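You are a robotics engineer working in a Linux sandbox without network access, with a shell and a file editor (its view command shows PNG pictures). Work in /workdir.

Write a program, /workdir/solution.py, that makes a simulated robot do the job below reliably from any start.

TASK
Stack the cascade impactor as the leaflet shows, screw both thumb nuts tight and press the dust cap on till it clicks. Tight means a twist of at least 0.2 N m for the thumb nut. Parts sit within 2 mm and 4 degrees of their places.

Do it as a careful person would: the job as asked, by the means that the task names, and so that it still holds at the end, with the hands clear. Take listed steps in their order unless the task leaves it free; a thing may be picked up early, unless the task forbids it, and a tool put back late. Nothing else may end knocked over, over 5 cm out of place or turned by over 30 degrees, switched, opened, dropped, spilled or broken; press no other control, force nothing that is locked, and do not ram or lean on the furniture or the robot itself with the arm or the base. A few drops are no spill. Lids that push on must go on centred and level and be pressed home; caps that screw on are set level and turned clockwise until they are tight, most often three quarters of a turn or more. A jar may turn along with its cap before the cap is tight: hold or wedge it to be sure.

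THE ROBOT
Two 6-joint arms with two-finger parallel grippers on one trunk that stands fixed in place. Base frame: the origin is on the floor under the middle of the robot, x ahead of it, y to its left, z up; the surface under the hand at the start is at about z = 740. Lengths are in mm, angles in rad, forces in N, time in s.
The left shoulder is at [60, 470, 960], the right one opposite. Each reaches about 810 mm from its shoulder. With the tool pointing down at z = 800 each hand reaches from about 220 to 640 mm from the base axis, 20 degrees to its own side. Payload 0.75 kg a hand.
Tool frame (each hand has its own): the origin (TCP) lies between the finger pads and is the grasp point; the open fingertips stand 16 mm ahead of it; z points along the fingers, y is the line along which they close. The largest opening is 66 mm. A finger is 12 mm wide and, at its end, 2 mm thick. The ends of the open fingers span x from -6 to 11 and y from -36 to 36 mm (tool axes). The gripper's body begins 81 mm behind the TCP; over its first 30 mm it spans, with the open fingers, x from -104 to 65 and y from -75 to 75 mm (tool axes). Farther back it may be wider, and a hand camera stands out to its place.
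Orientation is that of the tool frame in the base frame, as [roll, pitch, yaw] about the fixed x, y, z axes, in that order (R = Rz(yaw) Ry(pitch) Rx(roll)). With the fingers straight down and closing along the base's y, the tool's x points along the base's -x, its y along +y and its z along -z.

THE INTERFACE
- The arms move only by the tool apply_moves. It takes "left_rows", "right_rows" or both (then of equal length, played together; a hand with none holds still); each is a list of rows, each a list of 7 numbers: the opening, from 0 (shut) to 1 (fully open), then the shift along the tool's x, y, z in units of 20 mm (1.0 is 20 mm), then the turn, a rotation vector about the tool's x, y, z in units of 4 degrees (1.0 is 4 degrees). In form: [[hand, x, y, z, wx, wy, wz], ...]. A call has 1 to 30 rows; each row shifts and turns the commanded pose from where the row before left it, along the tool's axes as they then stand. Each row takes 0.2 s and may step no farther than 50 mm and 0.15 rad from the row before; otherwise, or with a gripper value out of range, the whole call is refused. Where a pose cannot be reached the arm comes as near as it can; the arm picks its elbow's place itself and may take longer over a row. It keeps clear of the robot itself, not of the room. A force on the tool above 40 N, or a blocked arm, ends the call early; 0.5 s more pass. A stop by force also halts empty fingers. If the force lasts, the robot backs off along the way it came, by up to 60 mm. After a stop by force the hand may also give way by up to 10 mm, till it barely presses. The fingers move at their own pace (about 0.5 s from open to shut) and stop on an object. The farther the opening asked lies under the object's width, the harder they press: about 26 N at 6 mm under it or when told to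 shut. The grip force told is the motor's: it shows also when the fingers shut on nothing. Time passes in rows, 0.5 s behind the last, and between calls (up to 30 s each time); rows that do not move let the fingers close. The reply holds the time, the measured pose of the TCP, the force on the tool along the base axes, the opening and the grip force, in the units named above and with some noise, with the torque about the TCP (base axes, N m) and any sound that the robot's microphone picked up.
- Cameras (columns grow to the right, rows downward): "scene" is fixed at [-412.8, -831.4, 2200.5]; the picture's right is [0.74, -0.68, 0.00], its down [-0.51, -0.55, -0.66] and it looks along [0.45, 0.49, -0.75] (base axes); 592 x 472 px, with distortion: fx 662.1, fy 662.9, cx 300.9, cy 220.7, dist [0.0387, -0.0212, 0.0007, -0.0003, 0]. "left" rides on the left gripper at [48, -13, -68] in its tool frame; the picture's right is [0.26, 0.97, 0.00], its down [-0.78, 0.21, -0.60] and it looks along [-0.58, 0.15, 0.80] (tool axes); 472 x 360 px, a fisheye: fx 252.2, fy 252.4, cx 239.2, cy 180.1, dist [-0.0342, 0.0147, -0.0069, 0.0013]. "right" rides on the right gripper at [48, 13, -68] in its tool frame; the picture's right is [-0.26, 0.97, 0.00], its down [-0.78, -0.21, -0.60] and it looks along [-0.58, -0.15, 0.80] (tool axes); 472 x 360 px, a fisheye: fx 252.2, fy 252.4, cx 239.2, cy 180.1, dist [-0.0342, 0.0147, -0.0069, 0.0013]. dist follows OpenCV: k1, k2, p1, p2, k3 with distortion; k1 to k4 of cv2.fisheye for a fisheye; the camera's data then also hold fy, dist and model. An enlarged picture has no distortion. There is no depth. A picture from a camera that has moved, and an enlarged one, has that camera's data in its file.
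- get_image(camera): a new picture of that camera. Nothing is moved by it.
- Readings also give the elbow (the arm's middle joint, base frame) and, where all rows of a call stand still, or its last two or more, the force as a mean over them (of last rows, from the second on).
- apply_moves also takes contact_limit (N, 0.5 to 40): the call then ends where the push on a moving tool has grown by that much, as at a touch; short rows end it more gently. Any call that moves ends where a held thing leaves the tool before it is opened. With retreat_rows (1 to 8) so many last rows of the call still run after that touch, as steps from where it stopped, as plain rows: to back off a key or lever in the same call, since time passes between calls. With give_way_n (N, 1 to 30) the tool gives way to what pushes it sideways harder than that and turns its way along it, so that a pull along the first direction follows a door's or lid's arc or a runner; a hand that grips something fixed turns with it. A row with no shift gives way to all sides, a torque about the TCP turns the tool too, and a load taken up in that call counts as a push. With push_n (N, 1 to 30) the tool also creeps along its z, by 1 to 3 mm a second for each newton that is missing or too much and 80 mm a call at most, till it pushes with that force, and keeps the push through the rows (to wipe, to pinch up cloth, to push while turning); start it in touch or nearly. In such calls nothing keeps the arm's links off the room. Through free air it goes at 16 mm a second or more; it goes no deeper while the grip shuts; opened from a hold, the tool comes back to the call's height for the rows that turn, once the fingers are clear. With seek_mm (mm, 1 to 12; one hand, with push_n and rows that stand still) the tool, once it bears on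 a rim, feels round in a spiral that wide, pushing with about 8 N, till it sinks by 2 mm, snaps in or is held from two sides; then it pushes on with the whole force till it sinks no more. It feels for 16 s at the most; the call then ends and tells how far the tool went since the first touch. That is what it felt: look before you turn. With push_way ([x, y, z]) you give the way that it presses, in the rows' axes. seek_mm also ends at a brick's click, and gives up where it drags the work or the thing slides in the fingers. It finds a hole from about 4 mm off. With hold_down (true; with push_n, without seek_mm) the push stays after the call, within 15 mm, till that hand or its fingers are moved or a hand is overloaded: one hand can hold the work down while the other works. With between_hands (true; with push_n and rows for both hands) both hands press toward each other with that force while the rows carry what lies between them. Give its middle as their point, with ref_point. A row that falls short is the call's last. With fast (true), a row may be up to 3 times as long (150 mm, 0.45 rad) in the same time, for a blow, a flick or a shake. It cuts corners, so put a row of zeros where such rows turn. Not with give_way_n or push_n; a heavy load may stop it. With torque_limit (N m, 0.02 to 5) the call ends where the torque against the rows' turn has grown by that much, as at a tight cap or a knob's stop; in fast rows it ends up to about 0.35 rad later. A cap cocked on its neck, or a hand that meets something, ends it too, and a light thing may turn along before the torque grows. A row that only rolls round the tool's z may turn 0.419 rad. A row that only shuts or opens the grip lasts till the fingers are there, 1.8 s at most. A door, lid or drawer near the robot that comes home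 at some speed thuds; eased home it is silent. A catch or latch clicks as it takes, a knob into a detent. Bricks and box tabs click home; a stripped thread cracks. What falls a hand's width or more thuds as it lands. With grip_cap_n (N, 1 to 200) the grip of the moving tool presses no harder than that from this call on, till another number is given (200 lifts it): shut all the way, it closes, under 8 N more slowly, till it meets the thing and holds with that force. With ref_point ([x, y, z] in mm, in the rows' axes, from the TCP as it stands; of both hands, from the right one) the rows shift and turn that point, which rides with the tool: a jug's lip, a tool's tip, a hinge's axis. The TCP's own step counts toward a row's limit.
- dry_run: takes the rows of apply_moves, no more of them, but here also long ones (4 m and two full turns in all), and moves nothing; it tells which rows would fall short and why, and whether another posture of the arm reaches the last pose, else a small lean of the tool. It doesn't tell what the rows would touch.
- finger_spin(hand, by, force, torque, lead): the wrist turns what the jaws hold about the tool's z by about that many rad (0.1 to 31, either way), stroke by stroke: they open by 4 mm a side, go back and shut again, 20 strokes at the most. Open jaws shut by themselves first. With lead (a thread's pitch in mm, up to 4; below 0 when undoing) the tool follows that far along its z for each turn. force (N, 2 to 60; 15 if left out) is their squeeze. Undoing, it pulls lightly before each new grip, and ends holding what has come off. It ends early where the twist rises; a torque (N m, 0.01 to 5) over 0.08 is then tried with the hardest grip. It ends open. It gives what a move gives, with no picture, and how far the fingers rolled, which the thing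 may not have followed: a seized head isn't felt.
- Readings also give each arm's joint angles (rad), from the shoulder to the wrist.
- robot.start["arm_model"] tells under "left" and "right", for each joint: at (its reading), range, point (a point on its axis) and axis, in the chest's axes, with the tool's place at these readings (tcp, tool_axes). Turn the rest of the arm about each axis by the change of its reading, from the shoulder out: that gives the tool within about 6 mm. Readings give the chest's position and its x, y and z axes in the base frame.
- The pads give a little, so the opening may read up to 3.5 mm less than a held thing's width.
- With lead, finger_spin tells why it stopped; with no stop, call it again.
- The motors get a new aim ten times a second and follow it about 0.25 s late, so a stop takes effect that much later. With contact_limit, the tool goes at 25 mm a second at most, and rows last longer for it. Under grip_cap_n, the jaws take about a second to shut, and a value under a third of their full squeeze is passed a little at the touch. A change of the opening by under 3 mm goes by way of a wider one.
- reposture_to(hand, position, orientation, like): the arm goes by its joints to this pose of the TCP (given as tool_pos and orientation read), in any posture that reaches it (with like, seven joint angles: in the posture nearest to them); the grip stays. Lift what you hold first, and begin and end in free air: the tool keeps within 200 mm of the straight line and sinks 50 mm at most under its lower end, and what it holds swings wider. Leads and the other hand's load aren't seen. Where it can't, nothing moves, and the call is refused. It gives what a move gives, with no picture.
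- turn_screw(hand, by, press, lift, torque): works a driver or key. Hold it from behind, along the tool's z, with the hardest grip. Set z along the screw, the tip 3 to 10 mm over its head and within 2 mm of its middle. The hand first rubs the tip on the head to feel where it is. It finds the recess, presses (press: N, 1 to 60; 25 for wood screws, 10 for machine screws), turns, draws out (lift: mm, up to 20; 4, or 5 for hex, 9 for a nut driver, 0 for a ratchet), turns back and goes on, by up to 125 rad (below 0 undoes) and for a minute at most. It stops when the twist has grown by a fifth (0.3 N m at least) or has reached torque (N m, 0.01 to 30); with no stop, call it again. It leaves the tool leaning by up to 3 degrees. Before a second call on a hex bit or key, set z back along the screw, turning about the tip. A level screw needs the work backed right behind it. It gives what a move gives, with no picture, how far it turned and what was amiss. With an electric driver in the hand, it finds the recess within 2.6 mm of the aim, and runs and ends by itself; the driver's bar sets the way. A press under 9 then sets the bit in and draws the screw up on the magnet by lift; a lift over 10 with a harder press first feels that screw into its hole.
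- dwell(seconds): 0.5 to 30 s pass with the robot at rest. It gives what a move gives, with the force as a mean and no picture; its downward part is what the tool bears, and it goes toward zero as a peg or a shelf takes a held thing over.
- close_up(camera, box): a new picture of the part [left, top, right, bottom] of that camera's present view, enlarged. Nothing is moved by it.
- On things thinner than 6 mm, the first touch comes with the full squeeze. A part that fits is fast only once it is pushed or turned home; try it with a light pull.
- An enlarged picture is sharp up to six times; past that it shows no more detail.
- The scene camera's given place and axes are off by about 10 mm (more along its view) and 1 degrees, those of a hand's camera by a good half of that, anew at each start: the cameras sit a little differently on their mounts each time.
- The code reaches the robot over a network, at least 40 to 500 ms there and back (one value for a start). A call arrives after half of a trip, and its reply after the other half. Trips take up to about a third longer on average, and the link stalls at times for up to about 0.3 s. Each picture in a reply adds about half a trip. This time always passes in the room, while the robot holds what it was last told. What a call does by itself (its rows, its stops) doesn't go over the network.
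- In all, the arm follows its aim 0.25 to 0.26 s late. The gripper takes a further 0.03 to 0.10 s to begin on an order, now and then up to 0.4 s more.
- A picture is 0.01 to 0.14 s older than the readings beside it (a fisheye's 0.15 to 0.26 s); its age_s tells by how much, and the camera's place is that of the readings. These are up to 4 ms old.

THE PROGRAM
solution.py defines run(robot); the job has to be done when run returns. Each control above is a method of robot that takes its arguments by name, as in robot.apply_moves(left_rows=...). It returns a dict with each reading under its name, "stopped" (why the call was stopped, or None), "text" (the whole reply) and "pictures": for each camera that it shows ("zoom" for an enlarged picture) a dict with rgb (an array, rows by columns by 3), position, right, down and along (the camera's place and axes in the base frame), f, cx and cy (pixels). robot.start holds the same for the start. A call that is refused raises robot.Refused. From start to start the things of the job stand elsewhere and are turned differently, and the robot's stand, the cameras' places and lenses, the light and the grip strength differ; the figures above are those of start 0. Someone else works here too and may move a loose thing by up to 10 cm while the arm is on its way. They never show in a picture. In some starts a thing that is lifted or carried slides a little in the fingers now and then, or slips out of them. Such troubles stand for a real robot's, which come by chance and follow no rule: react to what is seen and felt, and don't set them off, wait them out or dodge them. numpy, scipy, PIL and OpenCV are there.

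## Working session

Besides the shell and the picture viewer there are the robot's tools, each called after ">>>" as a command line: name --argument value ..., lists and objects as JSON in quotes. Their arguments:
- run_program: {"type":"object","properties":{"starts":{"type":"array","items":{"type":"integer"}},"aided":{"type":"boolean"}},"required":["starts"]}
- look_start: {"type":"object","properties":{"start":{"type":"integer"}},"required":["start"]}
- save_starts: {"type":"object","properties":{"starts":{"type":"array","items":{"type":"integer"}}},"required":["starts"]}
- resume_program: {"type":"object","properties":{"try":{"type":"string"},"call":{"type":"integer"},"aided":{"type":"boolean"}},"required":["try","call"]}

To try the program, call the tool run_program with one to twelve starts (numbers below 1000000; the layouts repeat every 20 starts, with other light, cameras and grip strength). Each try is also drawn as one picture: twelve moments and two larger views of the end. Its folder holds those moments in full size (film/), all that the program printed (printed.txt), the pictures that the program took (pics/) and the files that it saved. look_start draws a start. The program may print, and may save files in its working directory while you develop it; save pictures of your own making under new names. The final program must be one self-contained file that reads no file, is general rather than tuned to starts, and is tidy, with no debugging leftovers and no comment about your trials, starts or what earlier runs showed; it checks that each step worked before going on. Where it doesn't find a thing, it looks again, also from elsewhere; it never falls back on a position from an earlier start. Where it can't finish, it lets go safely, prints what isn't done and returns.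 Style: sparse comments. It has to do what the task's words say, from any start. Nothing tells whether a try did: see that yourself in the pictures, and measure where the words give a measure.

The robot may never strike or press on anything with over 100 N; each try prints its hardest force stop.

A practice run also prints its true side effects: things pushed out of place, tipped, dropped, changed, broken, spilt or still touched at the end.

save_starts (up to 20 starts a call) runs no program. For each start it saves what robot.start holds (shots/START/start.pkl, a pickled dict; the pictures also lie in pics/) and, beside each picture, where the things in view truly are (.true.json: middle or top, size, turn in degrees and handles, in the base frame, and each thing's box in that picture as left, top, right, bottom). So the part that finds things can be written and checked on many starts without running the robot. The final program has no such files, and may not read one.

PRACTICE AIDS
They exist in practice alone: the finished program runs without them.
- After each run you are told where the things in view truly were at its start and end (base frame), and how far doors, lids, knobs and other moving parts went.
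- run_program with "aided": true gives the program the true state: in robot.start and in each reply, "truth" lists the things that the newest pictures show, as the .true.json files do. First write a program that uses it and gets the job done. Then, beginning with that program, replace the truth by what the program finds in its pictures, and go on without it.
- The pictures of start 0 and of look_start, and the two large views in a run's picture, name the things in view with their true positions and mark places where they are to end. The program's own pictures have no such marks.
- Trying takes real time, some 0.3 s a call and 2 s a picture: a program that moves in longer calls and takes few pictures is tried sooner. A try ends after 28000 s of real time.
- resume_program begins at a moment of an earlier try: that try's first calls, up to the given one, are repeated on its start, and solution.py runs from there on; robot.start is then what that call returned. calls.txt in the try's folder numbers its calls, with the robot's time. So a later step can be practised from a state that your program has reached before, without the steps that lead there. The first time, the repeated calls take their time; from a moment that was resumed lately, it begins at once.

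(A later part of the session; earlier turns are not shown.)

```bash
cd /workdir && cat src/i_plan.py
```

```text
from h_arm import *
import itertools

STAND_FRONT, STAND_TOP, WALL_BEHIND_LEAFLET = 178.0, 840.0, 120.0
LEAST_WRIST_BEND = 0.24


def prism(outline, y_from, y_to, spacing=11.0):
    """Points over a body with this (x, z) outline."""
    outline = np.array(outline, float)
    rim = np.vstack([np.linspace(a, b, int(np.linalg.norm(b - a) / spacing) + 1, endpoint=False)
                     for a, b in zip(outline, np.roll(outline, -1, 0))])
    ys = np.linspace(y_from, y_to, int((y_to - y_from) / spacing) + 2)
    return np.array([(x, y, z) for x, z in rim for y in ys] +
                    [(x, y, z) for x, z in (rim[::2] + rim.mean(0)) / 2 for y in (y_from, y_to)])


def hand_body(side):
    y = 15 if side == 'right' else -15
    return np.vstack([prism([(-20, -70), (20, -70), (20, -100), (-20, -100)], -76, 76),
                      prism([(42, -77), (55, -67), (70, -86), (55, -98), (25, -110)], y - 11, y + 11),
                      prism([(-20, -90), (-105, -97), (-118, -119), (-80, -142), (-25, -125)], -29, 29),
                      prism([(-28, -110), (28, -110), (28, -225), (-28, -225)], -30, 30, 20)])


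def finger_points(gap):
    sections = np.concatenate([Fingers(gap).sections(side) for side in (-1, 1)], 1)
    return np.vstack([sections, (sections[1:] + sections[:-1]) / 2]).reshape(-1, 3)


def outline_points(solids):
    return np.vstack([s.fixed[::4, :3] for s in solids])


class Planner:
    """Keeps one arm, and what it holds, clear of the room."""

    def __init__(self, arm):
        self.arm, self.world = arm, arm.world
        self.body = hand_body(arm.side)

    def cloud(self, gap, load=None, grip=None):
        held = [apply(grip, outline_points(load.solids))] if load else []
        return np.vstack([self.body, finger_points(gap), *held])

    def reach(self, T, margin=0.03):
        q = self.world.joints(self.arm.side, T, margin=margin)
        return q if q is not None and q[4] > LEAST_WRIST_BEND + 3 * margin else None

    def clearance(self, postures, cloud, ignore=(), table=True):
        world, side = self.world, self.arm.side
        P, girth = [], []
        for q in postures:
            T = world.tool(side, q)
            P += [apply(T, cloud), np.linspace(apply(T, (0, 0, -HAND_LENGTH)), elbow_of(side, q), 12)]
            girth += [np.zeros(len(cloud)), np.full(12, 45.0)]
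        P, girth = np.vstack(P), np.concatenate(girth)
        x, y, z = apply(inv(world.leaflet), P).T
        face = z * np.sin(LEAFLET_LEAN) - x * np.cos(LEAFLET_LEAN)
        gaps = [beyond(face - 8, np.abs(y) - LEAFLET_HALF_WIDTH - 12, z - LEAFLET_HEIGHT, x - 120) - girth,
                beyond(P[:, 0] - STAND_FRONT, P[:, 2] - STAND_TOP) - girth,
                world.leaflet[0, 3] + WALL_BEHIND_LEAFLET - P[:, 0] - girth]
        if table:
            gaps.append(P[:, 2] - TABLE - girth)
        for thing in world.on_table():
            T = world.pose(thing)
            near = P[:, 2] - girth < TABLE + thing.kind.height + 70
            near &= np.hypot(P[:, 0] - T[0, 3], P[:, 1] - T[1, 3]) - girth < thing.kind.radius + 30
            if thing not in ignore and near.any():
                gaps.append(distance(thing.solids, apply(inv(T), P[near])) - girth[near])
        return min(g.min() for g in gaps)

    def route(self, goal, margin=14.0, detours=()):
        """Joint waypoints to the goal by the shortest way that stays clear."""
        arm = self.arm
        cloud = self.cloud(max(arm.gap, arm.opening), arm.load, arm.grip)
        nodes = [arm.q, goal, arm.rest]
        for q in (arm.q, goal, (arm.q + goal) / 2):
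            T = self.world.tool(arm.side, q)
            inward = unit((SHOULDER[arm.side] - T[:3, 3]) * [1, 1, 0])
            shifts = (0, 90 * inward, -70 * T[:3, 2] * [1, 1, 0], *detours)
            for rise, shift in itertools.product((0, 35, 80, 150, 230), shifts):
                via = self.reach(frame(T[:3, :3], T[:3, 3] + rise * UP + shift))
                if via is not None and self.clearance([via], cloud) > margin:
                    nodes.append(via)
        ends = [min(self.clearance([q], cloud) - 2, margin) for q in nodes[:2]]
        length = np.array([[joint_distance(a, b) for b in nodes] for a in nodes])
        slack = {}

        def spare(i, j):
            if (i, j) not in slack:
                wanted = min([margin] + [ends[k] for k in (i, j) if k < 2])
                slack[i, j] = self.clearance(np.linspace(nodes[i], nodes[j], int(length[i, j] / 12) + 2), cloud) - wanted
            return slack[i, j]

        paths = [(0, *vias, 1) for n in range(3) for vias in itertools.permutations(range(2, len(nodes)), n)]
        for path in sorted(paths, key=lambda p: sum(length[leg] + 10 for leg in zip(p, p[1:]))):
            if all(spare(*leg) >= 0 for leg in zip(path, path[1:])):
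                return [nodes[k] for k in path[1:]]
        if not detours:
            return self.route(goal, 9.0, [35 * rot_z(a)[:, 0] for a in np.radians(range(0, 360, 60))])
        raise Setback(f'no free way for the {arm.side} arm')
```

```bash
cd /workdir && cat src/j_hand.py && cat harness.py && cat tmp/full.py && cat tmp/mock.py
```

```text
from i_plan import *
from harness import note  # dev

PAD = np.array([3.7, 0.0, 10.0])
SNUG, TIGHT = 0.18, 0.22
PUSH_GAP = 46.0
Grasp = namedtuple('Grasp', 'cost hand heading lean q roll', defaults=[0.0])


def wide(kind):
    return min(kind.width + 16, FULL_GAP)


def grip_pose(kind, place, heading, lean, roll=0.0):
    R = rot(roll * rot_z(heading)[:3, 0]) @ leaning(heading, lean)
    lowest = min((R @ (x, 0, FINGERTIP))[2] for x in FINGER[0, 1:3])
    height = max(kind.tip_height, 1 + wide(kind) / 2 * abs(roll))
    return frame(R, place + np.r_[-(R @ PAD)[:2], height - lowest])


def push_pose(base, heading, lean):
    """The tool pose at which the fingertips meet the side of the base's slab."""
    R, way = leaning(heading, lean), rot_z(heading)[:, 0]
    half = SLAB.half[np.abs(way @ base[:3, :2]).argmax()]
    return frame(R, base[:3, 3] - half * way + 10 * UP - R @ (FINGER[0, 1], 0, FINGERTIP))


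def backed(T, back, up):
    """A tool pose drawn back against its heading, and raised."""
    return frame(T[:3, :3], T[:3, 3] - back * unit(np.cross(T[:3, 1], UP)) + up * UP)


def hover(T, scale=1.0):
    return backed(T, 60 * scale * max(-T[2, 0], 0), 42 * scale * -T[2, 2])


def tilt(T):
    return np.arccos(np.clip(T[2, 2], -1, 1))


def yaw_of(T):
    return np.arctan2(T[1, 0], T[0, 0])


def heading_of(T):
    return np.arctan2(-T[0, 1], T[1, 1])


def cheapest(options):
    return sorted((o for o in options if o.cost < np.inf), key=lambda o: o.cost)


class Hand(Planner):
    """One arm with its camera: looks, picks and sets down."""

    view, lean, sees_load = None, 0.0, False
    goal, shunned = None, ()

    def look(self, *first):
        arm, world = self.arm, self.world
        view = self.view = arm.look()
        world.mask_fingers(view)
        if arm.load:
            seen = self.between_fingers(arm.load, arm.grip)
            self.sees_load = seen is not None
            arm.grip = seen if self.sees_load else arm.grip
            view.carried.append((arm.load.solids, inv(world.mount[arm.side]) @ arm.grip))
        before = arm.pose  # dev
        seen = world.update(view, first)
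        note('look', arm.side, [t.name for t in first if t not in seen], len(seen), difference(arm.pose, before) * [1, 1, 1, 1e3, 1e3, 1e3], view=view, hand=self)  # dev
        return all(t in seen for t in first)

    def between_fingers(self, thing, expected):
        """Where the last picture shows a thing in the tool's frame, though it may have slid or pivoted; else None."""
        view, solids = self.view, thing.solids
        view.pose, view.blockers = self.world.mount[view.side], view.carried[:1]
        pivots = [frame(rot_y(a), PAD) @ frame(None, -PAD) @ expected for a in np.radians(np.arange(-60, 61, 3))]
        starts = sorted((view.search(solids, T, 16, (0.94, 0.97, 1.0, 1.03, 1.06)) for T in pivots), key=lambda s: -s[0])
        fits = [view.fit(solids, T, spread(1.3, 0.04), widths=(*coarse, 3, 2, 1.5, 1, 1))
                for coarse in ((), (12, 8, 6, 4)) for T in (expected, starts[0][1], starts[1][1])]
        fit = max(fits, key=lambda f: f.match + 0.02 * (f is fits[0]) - 0.01 * np.linalg.norm((f.pose - expected)[:3, 3]))
        note('load', [round(float(f.match), 2) for f in fits], difference(fit.pose, expected) * [1, 1, 1, 57.3, 57.3, 57.3], self.arm.gap)  # dev
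        return fit.pose if fit.match > 0.3 else None

    def travel(self, T):
        goal = self.goal = self.reach(T, 0.0)
        if goal is None:
            raise Setback(f'{self.arm.side} arm cannot reach {np.round(T[:3, 3])}')
        self.arm.follow(self.route(goal), 18.0 if self.arm.load else 28.0)

    def park(self):
        self.goal = None
        if joint_distance(self.arm.q, self.arm.rest) > 30:
            self.arm.follow(self.route(self.arm.rest), 28.0)

    def rate(self, poses, cloud, ignore=(), least=3.0, margin=0.03):
        """What it costs to pass through these poses (infinite if out of reach or too tight), and the first posture."""
        postures = [self.reach(T, margin) for T in poses]
        if any(q is None for q in postures):
            return np.inf, None
        room = [self.clearance([q], cloud, ignore, table=False) for q in (*postures, (postures[0] + postures[1]) / 2)]
        if min(room) < least:
            return np.inf, None
        strain = max(0.2 * abs(q[3]) + 0.1 * abs(q[5]) + 3 * max(0.7 - q[4], 0) + 3 * max(0.9 - q[2], 0)
                     + 25 * max(0.68 - q[2], 0) + 2 * max(q[2] - 2.4, 0) for q in postures)
        failed = sum(2.5 * np.exp(-(joint_distance(q, postures[0]) / 90) ** 2) for q in self.shunned)
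        return np.sum(6 / np.minimum(room, 20) - 0.3) + strain + failed, postures[0]

    def grasps(self, thing, T, lean, rolls=(0,)):
        """Ways to take or leave a thing that stands on the table at this pose."""
        cloud, found = self.cloud(wide(thing.kind)), []
        for turn, skew in itertools.product(np.radians(range(0, 360, 180 if thing.name == 'yoke bar' else 10)), rolls):
            across = np.sin(turn) - np.clip(np.sin(turn), -0.35, 0.35)
            heading, roll = yaw_of(T) + turn, skew + np.arctan(np.tan(thing.tip) * across)
            if abs(roll) < 0.35:
                G = grip_pose(thing.kind, T[:3, 3], heading, lean, roll)
                cost, q = self.rate([hover(G, 1.3), G, backed(G, 0, 36)], cloud, [thing], 4.0)
                cost += 30 * abs(roll) + 10 * abs(np.sin(turn) * np.sin(thing.tip))
                found.append(Grasp(cost, self, heading, lean, q, roll))
        return cheapest(found)

    def pick(self, thing, grasp):
        arm, world = self.arm, self.world

        def goal():
            return grip_pose(thing.kind, world.pose(thing)[:3, 3], grasp.heading, grasp.lean, grasp.roll)

        arm.opening, self.lean = wide(thing.kind), grasp.lean
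        self.travel(hover(goal(), 1.3))
        world.unsettle(thing, 1.5)
        if not self.look(thing):
            raise Setback(f'the {thing.name} is not where it was')
        arm.glide(backed(goal(), 0, 4), 7.0)
        if not self.look(thing):
            raise Setback(f'the {thing.name} is not between the fingers')
        arm.glide(goal())
        arm.settle(goal(), np.array([1.0, 1.0, 0.7]), 3)
        note('at grip', difference(arm.pose, goal()) * [1, 1, 1, 1e3, 1e3, 1e3])  # dev
        self.close_on(thing, world.pose(thing))
        arm.glide(backed(arm.pose, 0, 36), 7.0)
        self.look()

    def squeeze(self, thing):
        self.arm.opening = thing.kind.width - 10
        self.arm.play()
        if not -5 < self.arm.gap - thing.kind.width < 2:
            raise Setback(f'the fingers missed the {thing.name}')

    def loosen(self, thing, room=9.0):
        self.arm.opening = thing.kind.width + room
        self.arm.play()

    def turn(self, nut, poses, warily):
        """One stroke on a nut; tells whether it met resistance."""
        self.squeeze(nut)
        for part in np.array_split(poses, len(poses) // 3 if warily else 1):
            self.arm.sweep(part)
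            note('turned', self.arm.force, self.arm.torque * 100)  # dev
            if warily and self.arm.torque[2] > SNUG:
                return True
        return False

    def wring(self, nut, poses):
        """Turns in small steps, at first empty to feel the wrist's own friction; gives the twist reached beyond that."""
        arm, felt = self.arm, []
        for before, T in zip(poses, poses[1:]):
            if len(felt) == 2:
                self.squeeze(nut)
            arm.strain(T, before)
            note('strain', difference(arm.pose, T)[:3], arm.gap)  # dev
            felt.append(arm.torque[2])
            twist = np.mean(np.sort(felt)[-2:]) - max(np.mean(felt[:2]), 0.03)
            if twist > TIGHT + 0.1 and len(felt) > 5:
                break
        note('wring', np.array(felt) * 100)  # dev
        return twist

    def close_on(self, thing, T):
        arm = self.arm
        self.squeeze(thing)
        arm.load, arm.grip = thing, inv(arm.pose) @ T @ thing.lie
        thing.loose, thing.doubtful = False, True
        thing.lay(0.0)
        arm.grip[:3, :3] = rot(np.cross(arm.grip[:3, 2], arm.grip[:3, 2] * [1, 0, 1])) @ arm.grip[:3, :3]
        arm.grip[1, 3] = 0

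    def carrying(self, T, grasp):
        """The tool pose that brings the load upright to this pose."""
        R, grip = leaning(grasp.heading, grasp.lean), self.arm.grip
        for _ in range(2):
            R = rot(np.cross(R @ grip[:3, 2], UP)) @ R
        if self.arm.load.name == 'yoke bar':
            x, y, _ = T[:3, :3].T @ R @ grip[:3, 0]
            R = rot_z(-np.arctan(y / x)) @ R
        return frame(R, T[:3, 3] - R @ grip[:3, 3])

    def release(self):
        thing, self.arm.load = self.arm.load, None
        self.loosen(thing, 0.5)
        self.loosen(thing, 4.0)

    def set_down(self, put, spot):
        arm, thing = self.arm, self.arm.load

        def goal():
            R = leaning(put.heading, put.lean)
            T = frame(R) @ arm.grip
            lowest = apply(T, outline_points(thing.solids))[:, 2].min()
            pressed = 1 + thing.kind.radius * abs(np.sin(2 * tilt(T))) / 4
            G = frame(R, spot[:3, 3] - np.r_[apply(T, thing.waist)[:2], lowest + pressed])
            return backed(G, 0, max(grip_pose(thing.kind, spot[:3, 3], put.heading, put.lean)[2, 3] - 2 - G[2, 3], 0))

        self.travel(backed(goal(), 0, 36))
        self.look()
        arm.glide(goal())
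        self.world.put(thing, arm.pose @ arm.grip @ frame(None, thing.waist), 3.0)
        thing.loose, thing.doubtful = True, put.lean != self.lean or tilt(arm.pose @ arm.grip) > 0.4
        self.release()
        arm.opening = wide(thing.kind)
        arm.glide(hover(arm.pose, 1.3), 7.0)
        thing.doubtful = not self.look(thing)

    def shove(self, push, far):
        """Slides the base over the table with both fingertips."""
        arm, world, base = self.arm, self.world, self.world.base
        arm.opening = PUSH_GAP
        self.travel(backed(push_pose(world.pose(base), push.heading, push.lean), 30, 40))
        if not self.look(base):
            raise Setback('the base is not where it was')
        G, way = push_pose(world.pose(base), push.heading, push.lean), rot_z(push.heading)[:, 0]
        arm.settle(backed(G, 10, 0), np.array([3.0, 3.0, 1.0]))
        try:
            arm.glide(backed(G, -0.7 * far, 0), 2.0)
            lag = 0.7 * far - difference(arm.pose, G)[:3] @ way
            note('shove', difference(arm.pose, G)[:3], arm.force)  # dev
            arm.glide(backed(G, -far - min(lag, 12), 0), 2.0)
            note('shove', difference(arm.pose, G)[:3], arm.force)  # dev
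        finally:
            world.put(base, frame(None, max(difference(arm.pose, G)[:3] @ way, 0) * way) @ world.pose(base), 3.0)
        arm.glide(backed(arm.pose, 12, 3))
        arm.glide(backed(arm.pose, 18, 37), 7.0)
        if not self.look(base):
            raise Setback('the base is not where it was pushed')

    def back_out(self):
        """Lets go of anything but a load, and rises clear of the work."""
        arm = self.arm
        arm.play()
        if arm.load and arm.gap < arm.load.kind.width - 6:
            arm.load = None
        if not arm.load and arm.gap > arm.opening + 3:
            arm.opening = arm.gap + 6
            arm.play()
        if joint_distance(arm.q, arm.rest) > 60:
            for rise in (45, 30, 15):
                if self.reach(backed(arm.pose, 0, rise), 0.0) is not None:
                    arm.glide(backed(arm.pose, 0, rise), 4.0)
                    break
import pickle,time
class Logged:
    def __init__(self,robot):
        self._r=robot;self.start=robot.start;self.Refused=robot.Refused;self.n=0;CUR[0]=self;self._f=open('log.pkl','wb')
        self._put(dict(n=0,name='start',kw={},r=dict(robot.start)))
    def _put(self,d):
        d['wall']=time.time();pickle.dump(d,self._f);self._f.flush()
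    def __getattr__(self,name):
        if name.startswith('_'):raise AttributeError(name)
        fn=getattr(self._r,name)
        def call(**kw):
            r=self.last=fn(**kw);self.n+=1
            self._put(dict(n=self.n,name=name,kw=kw,r=dict(r)))
            return r
        return call
def readlog(d):
    out=[]
    with open(d+'/log.pkl','rb') as f:
        while 1:
            try:out.append(pickle.load(f))
            except (EOFError,pickle.UnpicklingError):return out
CUR=[None]
def note(*a,view=None,hand=None):
    import numpy as np
    r=CUR[0]
    if r is None:
        print(*a);return
    with np.printoptions(precision=1,suppress=True,linewidth=220):
        with open('out.txt','a') as f:print(r.n,*a,file=f)
    if view is not None:
        w=hand.world
        with open('looks.pkl','ab') as f:
            pickle.dump(dict(n=r.n,side=view.side,q=view.q,gap=view.gap,pose=view.pose,mount=w.mount[view.side],
              things=[(t.name,w.pose(t)) for t in w.on_table()],stack=[(getattr(s,'name',None),s.pose) for s in w.base.solids[4:]],
              load=(hand.arm.load.name,hand.arm.grip) if hand.arm.load else None),f)
class P(pickle.Pickler):
    def persistent_id(self,o):return 'robot' if isinstance(o,Logged) else None
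    def reducer_override(self,o):
        n=type(o).__name__
        if n=='Plan':return int,()
        if n=='EdgeView':return mkview,(dict(rgb=o.rgb,f=o.f[0],fy=o.f[1],cx=o.c[0],cy=o.c[1],dist=o.dist,right=[1,0,0],down=[0,1,0],along=[0,0,1],position=[0,0,0]),),{k:v for k,v in vars(o).items() if k not in('pic','rgb','smooth','grain','inside')}
        return NotImplemented
def mkview(pic):
    import e_fit
    return e_fit.EdgeView(pic)
def save(job,tag):
    with open(f'state_{tag}_{CUR[0].n}.pkl','wb') as f:P(f).dump(job)
def restore(path,robot=None):
    u=pickle.Unpickler(open(path,'rb'));u.persistent_load=lambda pid:robot
    return u.load()
import sys,os,traceback;sys.path[:0]=['/workdir/src','/workdir']
from harness import *
import l_fit
from l_fit import *
Job.done=property(lambda s:16-len(s.tasks))
class Faulty(Logged):
    fuse=fake=job=None
    def apply_moves(s,**kw):
        (key,rows),=kw.items();arm=s.job.hands[key[0]=='r'].arm;call=Logged.__getattr__(s,'apply_moves')
        if arm.load and s.fuse is not None:
            if s.fuse<len(rows):
                k,s.fuse,old=s.fuse,None,rows[0][0]
                rows=[list(r) for r in rows[:k+3]]
                for r in rows[k:]:r[0]=min(1,(arm.load.kind.width+5)/66)
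                call(**{key:rows});r=dict(call(**{key:[[old]+[0.]*6]*2}));r['stopped']='injected drop'
                note('DROP',arm.load.name,arm.pose[:3,3]);return r
            s.fuse-=len(rows)
        r=call(**kw)
        if s.job.done==13 and not hasattr(s,'_t'):s._t=1;s.fake=75
        if (s.job.mounted or s.job.done in(13,14)) and s.fake is not None:
            s.fake-=1
            if s.fake<0:s.fake=None;raise Setback('injected setback')
        return r
def watch(robot,job):
    ex=World.examine
    def examine(s,views,thing,point):
        save((job,views,thing,point),'ex');t0=time.process_time();ok=ex(s,views,thing,point)
        c=apply(s.pose(thing)@thing.lie,(0,0,KINDS[thing.name].height/2))
        tr=min([t for t in robot.last.get('truth',[]) if t['name'].split()[-1]==thing.name.split()[-1]],key=lambda t:np.linalg.norm(c-t['centre']),default=None)
        note('TRUE',tr and (tr['name'],tr['tilt'],tr['centre'],tr['foot_top_z'][0]-740),'thought',ok,round(np.degrees(thing.tip)),c,round(float(thing.floor),1),'views',len(views),'cpu',round(time.process_time()-t0))
        return ok
    World.examine=examine
def drops(robot,job,g):
    job.prepare();W=job.world
    def trial(step,again):
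        put=job.fetch(step);hand,arm=put.hand,put.hand.arm
        if not again:return job.put_aside(hand)
        T=arm.pose;cloud=hand.cloud(arm.gap,arm.load,arm.grip)
        for k in range(200):
            o=W.on_table()[g.integers(len(W.on_table()))]
            p=W.pose(o)[:3,3]+np.r_[g.normal(size=2)*30,g.uniform(50,130 if step.level<150 else 210)]
            G=frame(rot(g.normal(size=3)*.2)@T[:3,:3],p)
            if np.linalg.norm((p-T[:3,3])[:2])<120+k and 290<p[0]<600 and abs(p[1])<400 and hand.rate([G,G],cloud,least=15)[0]<3:break
        else:G=T
        hand.travel(G);robot.fuse=0
        with suppress(Setback):arm.glide(nudge(arm.pose,np.r_[g.normal(size=2)*4,5,0,0,0]))
        hand.goal=None;job.recover()
    for k in [11,13,*g.choice([0,1,2,3,4,6,8],2,replace=False),g.choice([9,10])]:
        job.tasks=[(job.install,STEPS[k])]
        for again in (1,1,0):
            note('TRIAL',STEPS[k].name,again,robot.last.get('time_s'))
            if not job.persist(trial,STEPS[k],again):break
    job.withdraw()
def troubled(robot,job,g):
    close=Hand.close_on;count={}
    def close_on(s,thing,T):
        close(s,thing,T);n=count[job.done]=count.get(job.done,0)+1
        robot.fuse=int(g.integers(5,75)) if n<3 and g.random()<(.35 if job.done>7 else .08) else None
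        robot.fake=int(g.integers(0,60 if 'nut' in thing.name else 10 if 'cap' in thing.name else 3)) if n<3 and g.random()<(.3 if job.done>9 else .05) else None
    Hand.close_on=close_on
    if job.persist(job.prepare):job.work()
    print('done',job.done)
def run(robot):
    k=int(os.getcwd().split('start')[-1])
    if not 2000<=k<4000:return l_fit.run(Logged(robot))
    robot=Faulty(robot);job=robot.job=Job(robot);watch(robot,job);l_fit.TRIES=3 if k<3000 else 6
    (drops if k<3000 else troubled)(robot,job,np.random.default_rng(k))
# control-flow test with an ideal robot and perfect sight, on true layouts with random arm errors
import sys;sys.path[:0]=['/workdir','/workdir/tmp']
from pl import *
import l_fit,j_hand,g_world,k_job
LOG=[];l_fit.Job.done=property(lambda s:16-len(s.tasks))
for m in (l_fit,j_hand,g_world,k_job):m.note=lambda *a,**k:LOG.append(a)
l_fit.save=lambda *a:None
class V:
    carried=[];blockers=[]
    def fit(s,so,T,*a,**k):return Fit(T,np.eye(6),np.zeros(6),.8,1,100)
def look(s,*f):
    s.view=V();s.sees_load=True;s.view.side,s.view.q=s.arm.side,s.arm.q;s.arm.robot.pics+=1;return True
Hand.look=look
def bf(s,t,e):
    j=s.arm.robot.job;st=j.tasks[0][1]
    return inv(s.arm.pose)@j.seat(st)@frame(None,(0,0,max(7-s.arm.robot.turn*.2,0)*('nut' in st.name)))
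Hand.between_fingers=bf
World.review=lambda s,v:None;Bench.tour=lambda s:[]
class Robot:
    Refused=KeyError
    def __init__(s,job):
        s.job=job;s.T={h.arm.side:forward(h.arm.side,h.arm.q) for h in job.hands};s.turn=0;s.t=0;s.pics=0;s.low=99
    def reply(s,side,gap):
        arm=s.job.hands[side=='right'].arm;q=inverse(side,s.T[side],arm.aim,-.2);q=q+(q+arm.trim-arm.aim_for(q));T=forward(side,q)
        st=s.job.tasks[0][1] if s.job.tasks else STEPS[13];w=KINDS[st.name].width
        w=next((k for k in (w,50,27,26,20) if abs(gap+10-k)<.1),0)
        if 'nut' in st.name and s.job.mounted:s.turn+=bool(w)*abs(difference(T,forward(side,arm.q))[5])
        elif s.job.done in(13,14):s.turn=37
        else:s.turn=0
        return {side+'_orientation':Rotation.from_matrix(T[:3,:3]).as_euler('xyz'),side+'_tool_pos':T[:3,3],side+'_joint angles':np.insert(q*arm.signs,2,0),
          side+'_finger_gap':max(gap,w-1),side+'_ft_force':[0,0,15],side+'_ft_torque':[0,0,.4*(s.turn>36 and w>0)],'heard':'snap','stopped':None}
    def apply_moves(s,**k):
        (key,rows),=k.items();side=key[:-5];assert len(rows)<=30
        for r in rows:s.T[side]=s.T[side]@frame(rot(np.array(r[4:])*ROW_TURN),np.array(r[1:4])*20)
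        s.t+=.2*len(rows)+.9
        return s.reply(side,rows[-1][0]*66)
    def reposture_to(s,hand,position,orientation,like):
        s.T[hand]=frame(Rotation.from_euler('xyz',orientation).as_matrix(),position);s.t+=1.2
        return s.reply(hand,s.job.hands[hand=='right'].arm.opening)
af=Arm.aim_for;Arm.aim_for=lambda s,q,way=0:af(s,q)
for k in map(int,sys.argv[1:]):
    job=make(k%20);R=job.robot=Robot(job);W=job.world;t0=time.time();LOG.clear();g=np.random.default_rng(k)
    if k>=20:
        W.x[:56]=g.normal(size=56)*np.tile(ARM_ERRORS,2)*.6;W.leaflet[:2,3]+=g.normal(size=2)*3
    b0=W.x[W.base.slot].copy()
    for h in job.hands:h.arm.robot=R;h.arm.reposture(h.arm.rest)
    print(k,end=' ');job.work();print('done',job.done,'t',round(R.t),'pics',R.pics,'cpu',round(time.time()-t0),'picks',sum(a[0]=='==' for a in LOG),'sights',sum(a[0]=='sight' for a in LOG),(W.x[W.base.slot]-b0).round(1),flush=True)
```

```bash
cd /workdir && cat src/l_fit.py && ls runs/030_start3007 | head -40 && tail -30 runs/030_start3007/out.txt | cut -c1-250
```

```text
from k_job import *
from harness import save  # dev

STROKE_STEP, THREAD_LEAD = np.radians(7.5), 1.25 / (2 * np.pi)
# How high a nut stands above its seat when it is set on, and when it is nearly home.
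NUT_RUN, NUT_SLACK = 7.0, 1.0
# How far a ring may stay off the axis, from one round of straightening to the next.
STRAIGHT = (1.2, 1.2, 1.3, 1.4, 1.5, 1.6, 1.7, 1.8, 1.9, np.inf)
TOLERANCE = 2.0
TRIES = 7
# Shifts of the tool (y outward) for a second view of a peg, best first.
SECOND_LOOKS = [(0, 45, -55), (20, 45, -35), (20, 35, -15), (30, 0, -45), (-25, 0, -25), (30, 0, -10)]


class Job(Bench):
    """Builds the impactor step by step."""

    def __init__(self, robot):
        super().__init__(robot)
        self.tasks = [(self.install, step) for step in STEPS]
        self.tasks[-1:-1] = [(self.tighten, step) for step in STEPS if step.name == 'thumb nut']
        self.mounted, self.installed, self.bow = False, {}, 0.0

    def watch_base(self, hand):
        self.world.unsettle(self.world.base, 0.7)
        if hand.look(self.world.base):
            return True
        self.world.unsettle(self.world.base, 3.0)
        note('BASE NOT SEEN')  # dev
        return self.world.confirm(hand.view, self.world.base)

    def find_base(self, hand):
        if not self.watch_base(hand):
            raise Setback('the base is not where it was')
        return hand.view

    def sight(self, step, views, solids):
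        """A part's seat as these of the base's solids alone show it in the pictures, and whether they showed."""
        world, seen = self.world, False
        T, slack = world.pose(world.base), spread((1.0, 1.0, 0.5), (0.0003, 0.0003, 0.007))
        for view in views:
            view.pose = world.camera(view)
            world.block(view, world.base, solids)
            fit = view.fit(solids, T, slack, widths=(4, 3, 2, 1.5, 1, 1))
            note('sight', round(fit.match, 2), fit.points, difference(fit.pose, world.pose(world.base)) * [1, 1, 1, 1e3, 1e3, 1e3])  # dev
            if fit.match > 0.38:
                T, seen = fit.pose, True
                slack = np.linalg.inv(np.linalg.inv(slack) + fit.information) + spread(0.2, 0.0003)
        return T @ frame(None, (step.along, 0, step.level)), seen

    def come_near(self, step, put):
        """Brings the load beside its place; gives the pictures taken there, for a peg from two sides."""
        hand, arm, views = put.hand, put.hand.arm, []

        def near():
            return approach(hand.carrying(self.seat(step), put), step, hand)

        def look_from(T):
            hand.travel(T)
            seen, G = self.watch_base(hand), hand.carrying(self.seat(step), put)
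            pivot = np.linalg.norm(rotvec(G[:3, :3].T @ leaning(put.heading, put.lean)))
            if not hand.sees_load or pivot > 0.35 or rate_delivery(G, step, hand, 0.3, 0.0)[0] == np.inf:
                raise Setback(f'the {step.name} has slid too far in the fingers')
            return seen

        if step.entry != SPIGOT:
            cloud = hand.cloud(arm.gap, arm.load, arm.grip)
            for x, y, z in SECOND_LOOKS:
                far = near() @ frame(None, (x, y * arm.outward, z))
                if hand.rate([far, near()], cloud, least=7.0)[0] < 9:
                    views = [hand.view] if look_from(far) else []
                    break
        if not look_from(near()) and not views:
            raise Setback('the base is not where it was')
        if arm.pose[2, 3] < near()[2, 3] - 4:
            arm.glide(near())
        return views + [hand.view]

    def lower(self, put, seat, start, end):
        """Lines the load up just above `start` and lowers it to `end`; tells how high above the seat it stays."""
        hand, arm = put.hand, put.hand.arm
        G = hand.carrying(seat, put)
        arm.glide(backed(G, 0, start + 2.5))
        arm.settle(backed(G, 0, start + 2.5), np.array([0.6, 0.6, 2.0]))
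        note('above', difference(arm.pose, G) * [1, 1, 1, 1e3, 1e3, 1e3], arm.force)  # dev
        arm.glide(backed(G, 0, end), 2.0)
        note('down', difference(arm.pose, G) * [1, 1, 1, 1e3, 1e3, 1e3], arm.force)  # dev
        return (arm.pose @ arm.grip)[2, 3] - seat[2, 3]

    def stack(self, step, put):
        """Sets a ring into the one below. Rings have play, so each is drawn toward the base's axis."""
        hand, arm, world = put.hand, put.hand.arm, self.world
        views = self.come_near(step, put)
        for _ in range(4):
            arm.glide(backed(hand.carrying(self.seat(step), put), 0, step.entry + 9), 6.0)
            self.watch_base(hand)
            views.append(hand.view)
            mouth, seen = self.sight(step, views, world.rings[-1:] or world.rigid)
            if not seen:
                raise Setback('the top of the stack is not in sight')
            to_axis = difference(self.sight(step, views, world.rigid)[0], mouth) * [1, 1, 0, 0, 0, 0]
            height = self.lower(put, nudge(mouth, np.clip(to_axis, -0.6, 0.6)), step.entry, -1)
            if height < step.entry - 1.3:
                centred = hand.carrying(nudge(mouth, np.clip(to_axis, -1.5, 1.5)), put)
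                arm.settle(backed(centred, 0, height - 0.5), np.array([0.9, 0.9, 4.0]), 2)
                note('centred', to_axis[:2], difference(arm.pose, centred)[:3])  # dev
                return
            views = []
        raise Setback(f'the {step.name} does not go in')

    def slip_over(self, step, put, pegs):
        """Brings the load down over pegs: (solids, height at which the load meets them, how far it must go on)."""
        hand, arm = put.hand, put.hand.arm
        for ahead in (0, 0, 1.5, -1.5):
            views, shift = self.come_near(step, put), frame(None, ahead * rot_z(put.heading)[:, 0])
            seats = [shift @ self.sight(step, views, solids)[0] for solids, _, _ in pegs]
            arm.glide(backed(hand.carrying(seats[0], put), 0, step.entry + 8))
            if all(self.lower(put, seat, top, top - depth - 5.5) < top - depth for seat, (_, top, depth) in zip(seats, pegs)):
                return seats[-1]
            arm.glide(backed(hand.carrying(seats[0], put), 0, TUBE_TOP + 10 - step.level), 3.0)
        raise Setback(f'the {step.name} does not go on')

    def insert(self, step, put):
        tube = self.world.rings[-1:]
        if step.name == 'yoke bar':
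            seat = self.slip_over(step, put, [(tube, step.entry, 3), (RODS, ROD_TOP - step.level, 3)])
            put.hand.arm.glide(backed(put.hand.carrying(seat, put), 0, 1), 3.0)
        elif step.name == 'thumb nut':
            self.slip_over(step, put, [([RODS[step.along > 0]], step.entry, 2.2)])
        elif step.name == 'dust cap':
            self.slip_over(step, put, [(tube, step.entry, 4)])
        else:
            self.stack(step, put)

    def mount(self, step):
        """Puts a part in its place and lets go; takes it up again where it is seen to sit high or askew."""
        put = self.fetch(step)
        hand, arm = put.hand, put.hand.arm
        for other in self.hands:
            other.arm.clicked = False
        for _ in range(3):
            self.insert(step, put)
            away = backed(hand.carrying(self.seat(step), put), 60 * (step.entry == SPIGOT), step.entry + 14)
            self.mounted = True
            hand.release()
            self.watch_base(hand)
            seen = hand.between_fingers(self.part, arm.grip)
            if seen is None:
                raise Setback(f'the {step.name} is not seen in its place')
            T = arm.pose @ seen
            x, y, z = (inv(self.seat(step)) @ T)[:3, 3] - NUT_RUN * (step.name == 'thumb nut') * UP
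            note('seat', (inv(self.seat(step)) @ T)[:3, 3], np.degrees(T[:2, 2]))  # dev
            if z < 2 + 1.5 * (step.name == 'dust cap') and np.hypot(x, y) < 4.5 and tilt(T) < 0.02 + 0.8 / self.part.kind.radius:
                arm.glide(away, 8.0)
                return
            hand.close_on(self.part, T)
            self.mounted = False
            arm.glide(backed(arm.pose, 0, step.entry + 12), 3.0)
            hand.look()
        raise Setback(f'the {step.name} does not sit in its place')

    def strokes(self, step):
        """The hand, lean and run of headings (clockwise) that turn a nut best."""
        kind, place, found = KINDS[step.name], self.seat(step)[:3, 3], []
        headings = -STROKE_STEP * np.arange(round(2 * np.pi / STROKE_STEP))
        for hand, lean in itertools.product(self.hands, np.radians((0, 10, 20, 30, 40))):
            cloud = hand.cloud(kind.width + 9)
            poses = [grip_pose(kind, place, heading, lean) for heading in headings]
            rated = 2 * [hand.rate([backed(G, 0, 29), G], cloud) for G in poses]
            for count, k in itertools.product((7, 10, 13, 17, 21), range(len(headings))):
                costs, postures = zip(*rated[k:k + count])
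                if max(costs) < np.inf and np.abs(np.diff(postures, axis=0)).max() < 3 * STROKE_STEP:
                    cost = np.mean(costs) + 8 * lean + 50 / count
                    found.append(Grasp(cost, hand, headings[k] + headings[:count], lean, postures[0]))
        if not found:
            raise Setback('no hand can turn the thumb nut')
        return cheapest(found)[0]

    def screw(self, step, tight):
        """Turns a nut stroke by stroke: nearly home, or till it has twice borne the full twist."""
        plan, nut = self.strokes(step), self.part
        hand, arm, headings = plan.hand, plan.hand.arm, plan.heading
        first = headings[0]
        note('screw', arm.side, np.degrees([plan.lean, headings[0], headings[-1]]))  # dev
        self.make_room(hand)
        left = NUT_SLACK if tight else NUT_RUN
        place = home = self.seat(step)[:3, 3] + left * UP

        def pose(heading, up=0.0):
            return grip_pose(nut.kind, place + up * UP, heading, plan.lean)

        def find():
            self.find_base(hand)
            expected = frame(None, np.r_[self.seat(step)[:2, 3], place[2]])
            seen = hand.between_fingers(nut, inv(arm.pose) @ expected)
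            if seen is None:
                raise Setback('the thumb nut is not seen on its stud')
            seen = (arm.pose @ seen)[:3, 3]
            note('nut', seen - self.seat(step)[:3, 3], seen - home, arm.trim * 1e3)  # dev
            # Aim a little toward where the nut first stood, or the loose base wanders with the strokes.
            return seen + np.clip(0.3 * (home - seen), -1, 1) * [1, 1, 0]

        arm.opening = nut.kind.width + 9
        hand.travel(pose(first, 29 - left))
        place, snug, proofs = find(), False, 0
        for _ in range(int(16 * np.pi / np.ptp(headings)) + 8):
            arm.resync()
            arm.settle(pose(first), np.array([0.8, 0.8, 1.5]), 3)
            left = place[2] - self.seat(step)[2, 3]
            if snug:
                twist = hand.wring(nut, [pose(first - a) for a in np.radians(np.arange(0, 43, 3))])
                snug, proofs = twist > SNUG - 0.06, (proofs + 1) * (twist > TIGHT)
            else:
                snug = hand.turn(nut, [pose(h, (h - first) * THREAD_LEAD) for h in headings[1:]], left < 2.2)
            hand.loosen(nut)
            if proofs == 2 or (not tight and (snug or left < 1.8)):
                arm.glide(backed(arm.pose, 0, 25))
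                return
            turned = (first + 0.5 - heading_of(arm.pose)) % (2 * np.pi) - 0.5
            arm.sweep([pose(first - a) for a in np.linspace(turned, 0, int(abs(turned) / STROKE_STEP) + 3)])
            place = find()
        raise Setback('the thumb nut does not get tight')

    def press_home(self, step):
        """Pushes on the cap with the shut fingers till it clicks."""
        puts = cheapest(puts[0] for puts in self.ways_in(step))
        if not puts:
            raise Setback('no hand can press the dust cap')
        put, cap = puts[0], self.part
        hand, arm, R = put.hand, put.hand.arm, leaning(put.heading, put.lean)
        tip = np.array([FINGER[0, 2] if put.lean else PAD[0], 0, FINGERTIP])

        def touch(up):
            return frame(R, self.seat(step)[:3, 3] + (cap.kind.height + up) * UP - R @ tip)

        self.make_room(hand)
        hand.travel(touch(14))
        self.find_base(hand)
        arm.opening = 4.0
        arm.glide(touch(5))
        arm.settle(touch(5), np.array([0.8, 0.8, 2.0]))
        arm.glide(touch(0), 2.0)
        q, point = arm.q, apply(arm.pose, tip)
        for force in range(8, 57, 4):
            arm.press(q, point, force)
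            note('press', force, arm.force, arm.pose[:3, 3] - self.world.tool(arm.side, q)[:3, 3], arm.clicked)  # dev
            if arm.force[2] > (12 if any(h.arm.clicked for h in self.hands) else 31):
                break
        arm.press(arm.q, point, 0)
        arm.glide(touch(20))
        if not any(h.arm.clicked for h in self.hands):
            raise Setback('the dust cap does not click')

    def ring_grasp(self, wanted):
        """The ring nearest to the wanted one that a hand can get at, and the grasp."""
        for k in sorted(range(2, 9), key=lambda k: abs(k - wanted)):
            step, found = STEPS[k], []
            kind = KINDS[step.name]
            for put in itertools.chain(*self.ways_in(step, (57, 66, 75))):
                G = grip_pose(kind, self.seat(step)[:3, 3], put.heading, put.lean)
                cost = put.hand.rate([backed(G, 62, -3), backed(G, 28, 0)], put.hand.cloud(kind.width + 6))[0]
                found.append(put._replace(cost=put.cost + cost))
            if cheapest(found):
                return k, cheapest(found)[0]
        raise Setback('no hand can get at the rings')

    def draw_in(self, wanted, offset):
        """Takes a ring of the stack lightly between the fingers and moves it back by this offset."""
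        k, put = self.ring_grasp(wanted)
        hand, arm, step, kind = put.hand, put.hand.arm, STEPS[k], KINDS[STEPS[k].name]
        note('draw', step.name, arm.side, np.degrees([put.heading, put.lean]), k, wanted)  # dev
        self.make_room(hand)
        arm.opening = kind.width + 6
        hand.travel(backed(grip_pose(kind, self.seat(step)[:3, 3], put.heading, put.lean), 62, 0))
        place = self.sight(step, [self.find_base(hand)], self.world.rings[k - 1:k + 2])[0][:3, 3]
        there, home = (grip_pose(kind, place - share * offset, put.heading, put.lean) for share in (0, 1.3))
        arm.settle(backed(there, 28, 0), np.array([1.0, 1.0, 2.0]), 3)
        trim = arm.trim
        try:
            arm.settle(there, np.array([1.0, 1.0, 2.0]), 2)
            home = nudge(home, difference(arm.pose, there) * np.r_[0, 0, 1, 1, 1, 1])
            arm.opening = kind.width - 2.5
            arm.play()
            arm.settle(home, np.array([0.6, 0.6, 3.0]), 4)
            note('drawn', difference(arm.pose, home)[:3], arm.gap)  # dev
        finally:
            # Ease off before letting go, or the arm springs aside and brushes the ring.
            held, arm.trim = arm.pose, trim
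            arm.play([arm.aim_for(arm.q)], rest=0)
            for room in (1, 6):
                arm.opening = kind.width + room
                arm.play()
            note('let go', difference(arm.pose, held)[:3])  # dev
            arm.glide(backed(held, 60, 0), 6.0)
            note('out', difference(arm.pose, backed(held, 60, 0))[:3])  # dev

    def straighten(self):
        """Rings have play and wander as the base is jolted; those that stand out are drawn back to the axis."""
        world = self.world
        for allowed in STRAIGHT:
            views = [self.find_base(hand) for hand in self.go_round(self.seat(STEPS[5])[:3, 3], (15, 30), 3)]
            axis, offsets = self.sight(STEPS[0], views, world.rigid)[0], {}
            for k in range(1, len(world.rings)):
                offsets[k] = (self.sight(STEPS[0], views, world.rings[k - 1:k + 2])[0] - axis)[:3, 3] * [1, 1, 0]
            note('bow', *(offset[:2] for offset in offsets.values()))  # dev
            self.bow, worst = max((np.linalg.norm(offset), k) for k, offset in offsets.items())
            if self.bow < allowed:
                return
            self.draw_in(worst, offsets[worst])

    def recover(self):
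        """Empties the hands, draws them back and looks at the whole table again."""
        for hand in self.hands:
            if hand.goal is not None:
                hand.shunned += (hand.goal,)
            hand.back_out()
            if hand.arm.load:
                self.put_aside(hand)
        self.make_room()
        for hand in self.hands:
            hand.arm.trim = np.zeros(6)
            hand.arm.reposture(hand.arm.rest)
        for thing in self.world.things:
            thing.loose = not thing.built_in
        self.world.review(self.tour())
        if self.part and self.part.loose and self.part.doubtful:
            self.account_for(self.part, self.tasks[0][1])

    def account_for(self, part, step):
        """Looks for the part last handled, which may have fallen, and notes whether it is in its place."""
        seat, traces = [apply(self.seat(step), part.waist)], self.world.traces(part)
        if self.find(part, seat + traces if self.mounted else traces + seat):
            outline = apply(inv(self.seat(step)) @ self.world.pose(part), outline_points(part.solids))
            stray = distance(KINDS[step.name].solids, outline).max()
            note('stray', stray)  # dev
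            self.mounted = stray < 3.5 + NUT_RUN * (step.name == 'thumb nut')
        if self.mounted:
            part.lay(0.0)
            part.loose, part.doubtful = False, True

    def install(self, step):
        if not self.mounted:
            self.mount(step)
        if step.name == 'thumb nut':
            self.screw(step, tight=False)
        elif step.name == 'dust cap':
            self.press_home(step)
        self.world.build_in(self.part, (step.along, 0, step.level + NUT_SLACK * (step.name == 'thumb nut')))
        self.mounted, self.installed[step] = False, self.part

    def tighten(self, step):
        """A tight nut may clamp the rings, so they are lined up first."""
        self.persist(self.straighten)
        self.part = self.installed[step]
        self.world.build_in(self.part, None)
        self.screw(step, tight=True)
        self.world.build_in(self.part, (step.along, 0, step.level))

    def persist(self, action, *arguments):
        """Does something, after a setback anew; tells whether it worked."""
        for hand in self.hands:
            hand.shunned = ()
        for attempt in range(TRIES):
            try:
                if attempt and self.world.leaflet is not None:
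                    self.recover()
                action(*arguments)
                return True
            except (Setback, self.robot.Refused) as trouble:
                print(f'Setback: {trouble}')
                note('SETBACK', trouble)  # dev
                save(self, 'x')  # dev
        return False

    def withdraw(self):
        for hand in self.hands:
            try:
                if hand.arm.load:
                    hand.back_out()
                    self.put_aside(hand)
                hand.park()
            except (Setback, self.robot.Refused) as trouble:
                print(trouble)

    def work(self):
        save(self, 0)  # dev
        while self.tasks and self.persist(*self.tasks[0]):
            del self.tasks[0]
            save(self, 16 - len(self.tasks))  # dev
        if not self.tasks:
            self.persist(self.push_back)
            self.persist(self.straighten)
        self.withdraw()


def run(robot):
    job = Job(robot)
    if job.persist(job.prepare):
        job.work()
    left = [f'{action.__name__} the {step.name}' for action, step in job.tasks]
    left += [f'line up the rings, which stand {job.bow:.1f} mm off'] * bool(job.bow > TOLERANCE)
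    print(f"Not done: {', '.join(left)}." if left else 'The impactor is stacked, both nuts are tight and the cap is on.')
calls.txt
film
film.png
log.pkl
looks.pkl
out.txt
pics
printed.txt
solution.py
state_0_28.pkl
state_10_561.pkl
state_1_84.pkl
state_2_109.pkl
state_3_131.pkl
state_4_150.pkl
state_5_178.pkl
state_6_202.pkl
state_7_227.pkl
state_8_306.pkl
state_9_407.pkl
state_ex_283.pkl
state_ex_379.pkl
state_ex_464.pkl
state_ex_520.pkl
state_x_239.pkl
state_x_31.pkl
state_x_325.pkl
state_x_419.pkl
state_x_476.pkl
state_x_561.pkl
state_x_593.pkl
state_x_623.pkl
state_x_653.pkl
state_x_683.pkl
state_x_713.pkl
552 load [0.77, 0.77, 0.75, 0.77, 0.77, 0.75] [-0. -0. -0.  0. -0. -0.] 48.4
552 look left [] 3 [-0.3  0.2  0.1  2.3  0.3 -0.5]
554 load [0.78, 0.78, 0.78, 0.78, 0.78, 0.78] [ 0.   0.  -0.   0.   0.1 -0. ] 48.4
554 look left [] 4 [-0.1  0.2 -0.1  1.1 -0.5  0.1]
554 sight 0.07 16 [ 0. -0.  0.  0. -0. -0.]
554 sight 0.69 196 [-0.3  0.  -0.1 -0.  -0.   0. ]
554 sight 0.61 174 [ 0.2  0.1 -0.1  0.  -0.   0.8]
554 sight 0.85 84 [ 0.1  0.1  0.   0.  -0.  -0.5]
555 above [-0.1  0.1  7.   3.7  1.9 -5.3] [ 0.8 -1.  -1.5]
556 down [ 0.7 -1.5  0.9 -6.  -0.4 -1.6] [0.5 0.6 1.9]
557 centred [0.4 0.1] [-0.5  0.5  1. ]
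560 look left [] 4 [-0.1 -0.   0.1  0.3 -0.4  0.1]
560 load [0.77, 0.77, 0.75, 0.77, 0.77, 0.75] [ 0.5  0.2  1.3  0.1  0.9 -0.2] 53.6
560 seat [ 0.7 -0.3  0.3] [ 0.1 -0.5]
561 SETBACK no way to bring the yoke bar to its place
593 review [('yoke bar', 5), ('dust cap', 7), ('base', 0), ('thumb nut', 5), ('thumb nut', 4)] lost ['base']
593 found [('base', True, 11, array([419.1,  74.7,  -7. ]))]
593 SETBACK no way to bring the yoke bar to its place
623 review [('yoke bar', 5), ('dust cap', 6), ('base', 0), ('thumb nut', 6), ('thumb nut', 2)] lost ['base']
623 found [('base', True, 12, array([419.1,  74.5,  -7.1]))]
623 SETBACK no way to bring the yoke bar to its place
653 review [('yoke bar', 4), ('dust cap', 8), ('base', 0), ('thumb nut', 6), ('thumb nut', 4)] lost ['base']
653 found [('base', True, 10, array([419.2,  74.5,  -7.1]))]
653 SETBACK no way to bring the yoke bar to its place
683 review [('yoke bar', 5), ('dust cap', 7), ('base', 0), ('thumb nut', 5), ('thumb nut', 4)] lost ['base']
683 found [('base', True, 11, array([419.2,  74.6,  -7.1]))]
683 SETBACK no way to bring the yoke bar to its place
713 review [('yoke bar', 5), ('dust cap', 6), ('base', 0), ('thumb nut', 6), ('thumb nut', 2)] lost ['base']
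713 found [('base', True, 12, array([419.3,  74.6,  -7.1]))]
713 SETBACK no way to bring the yoke bar to its place
```

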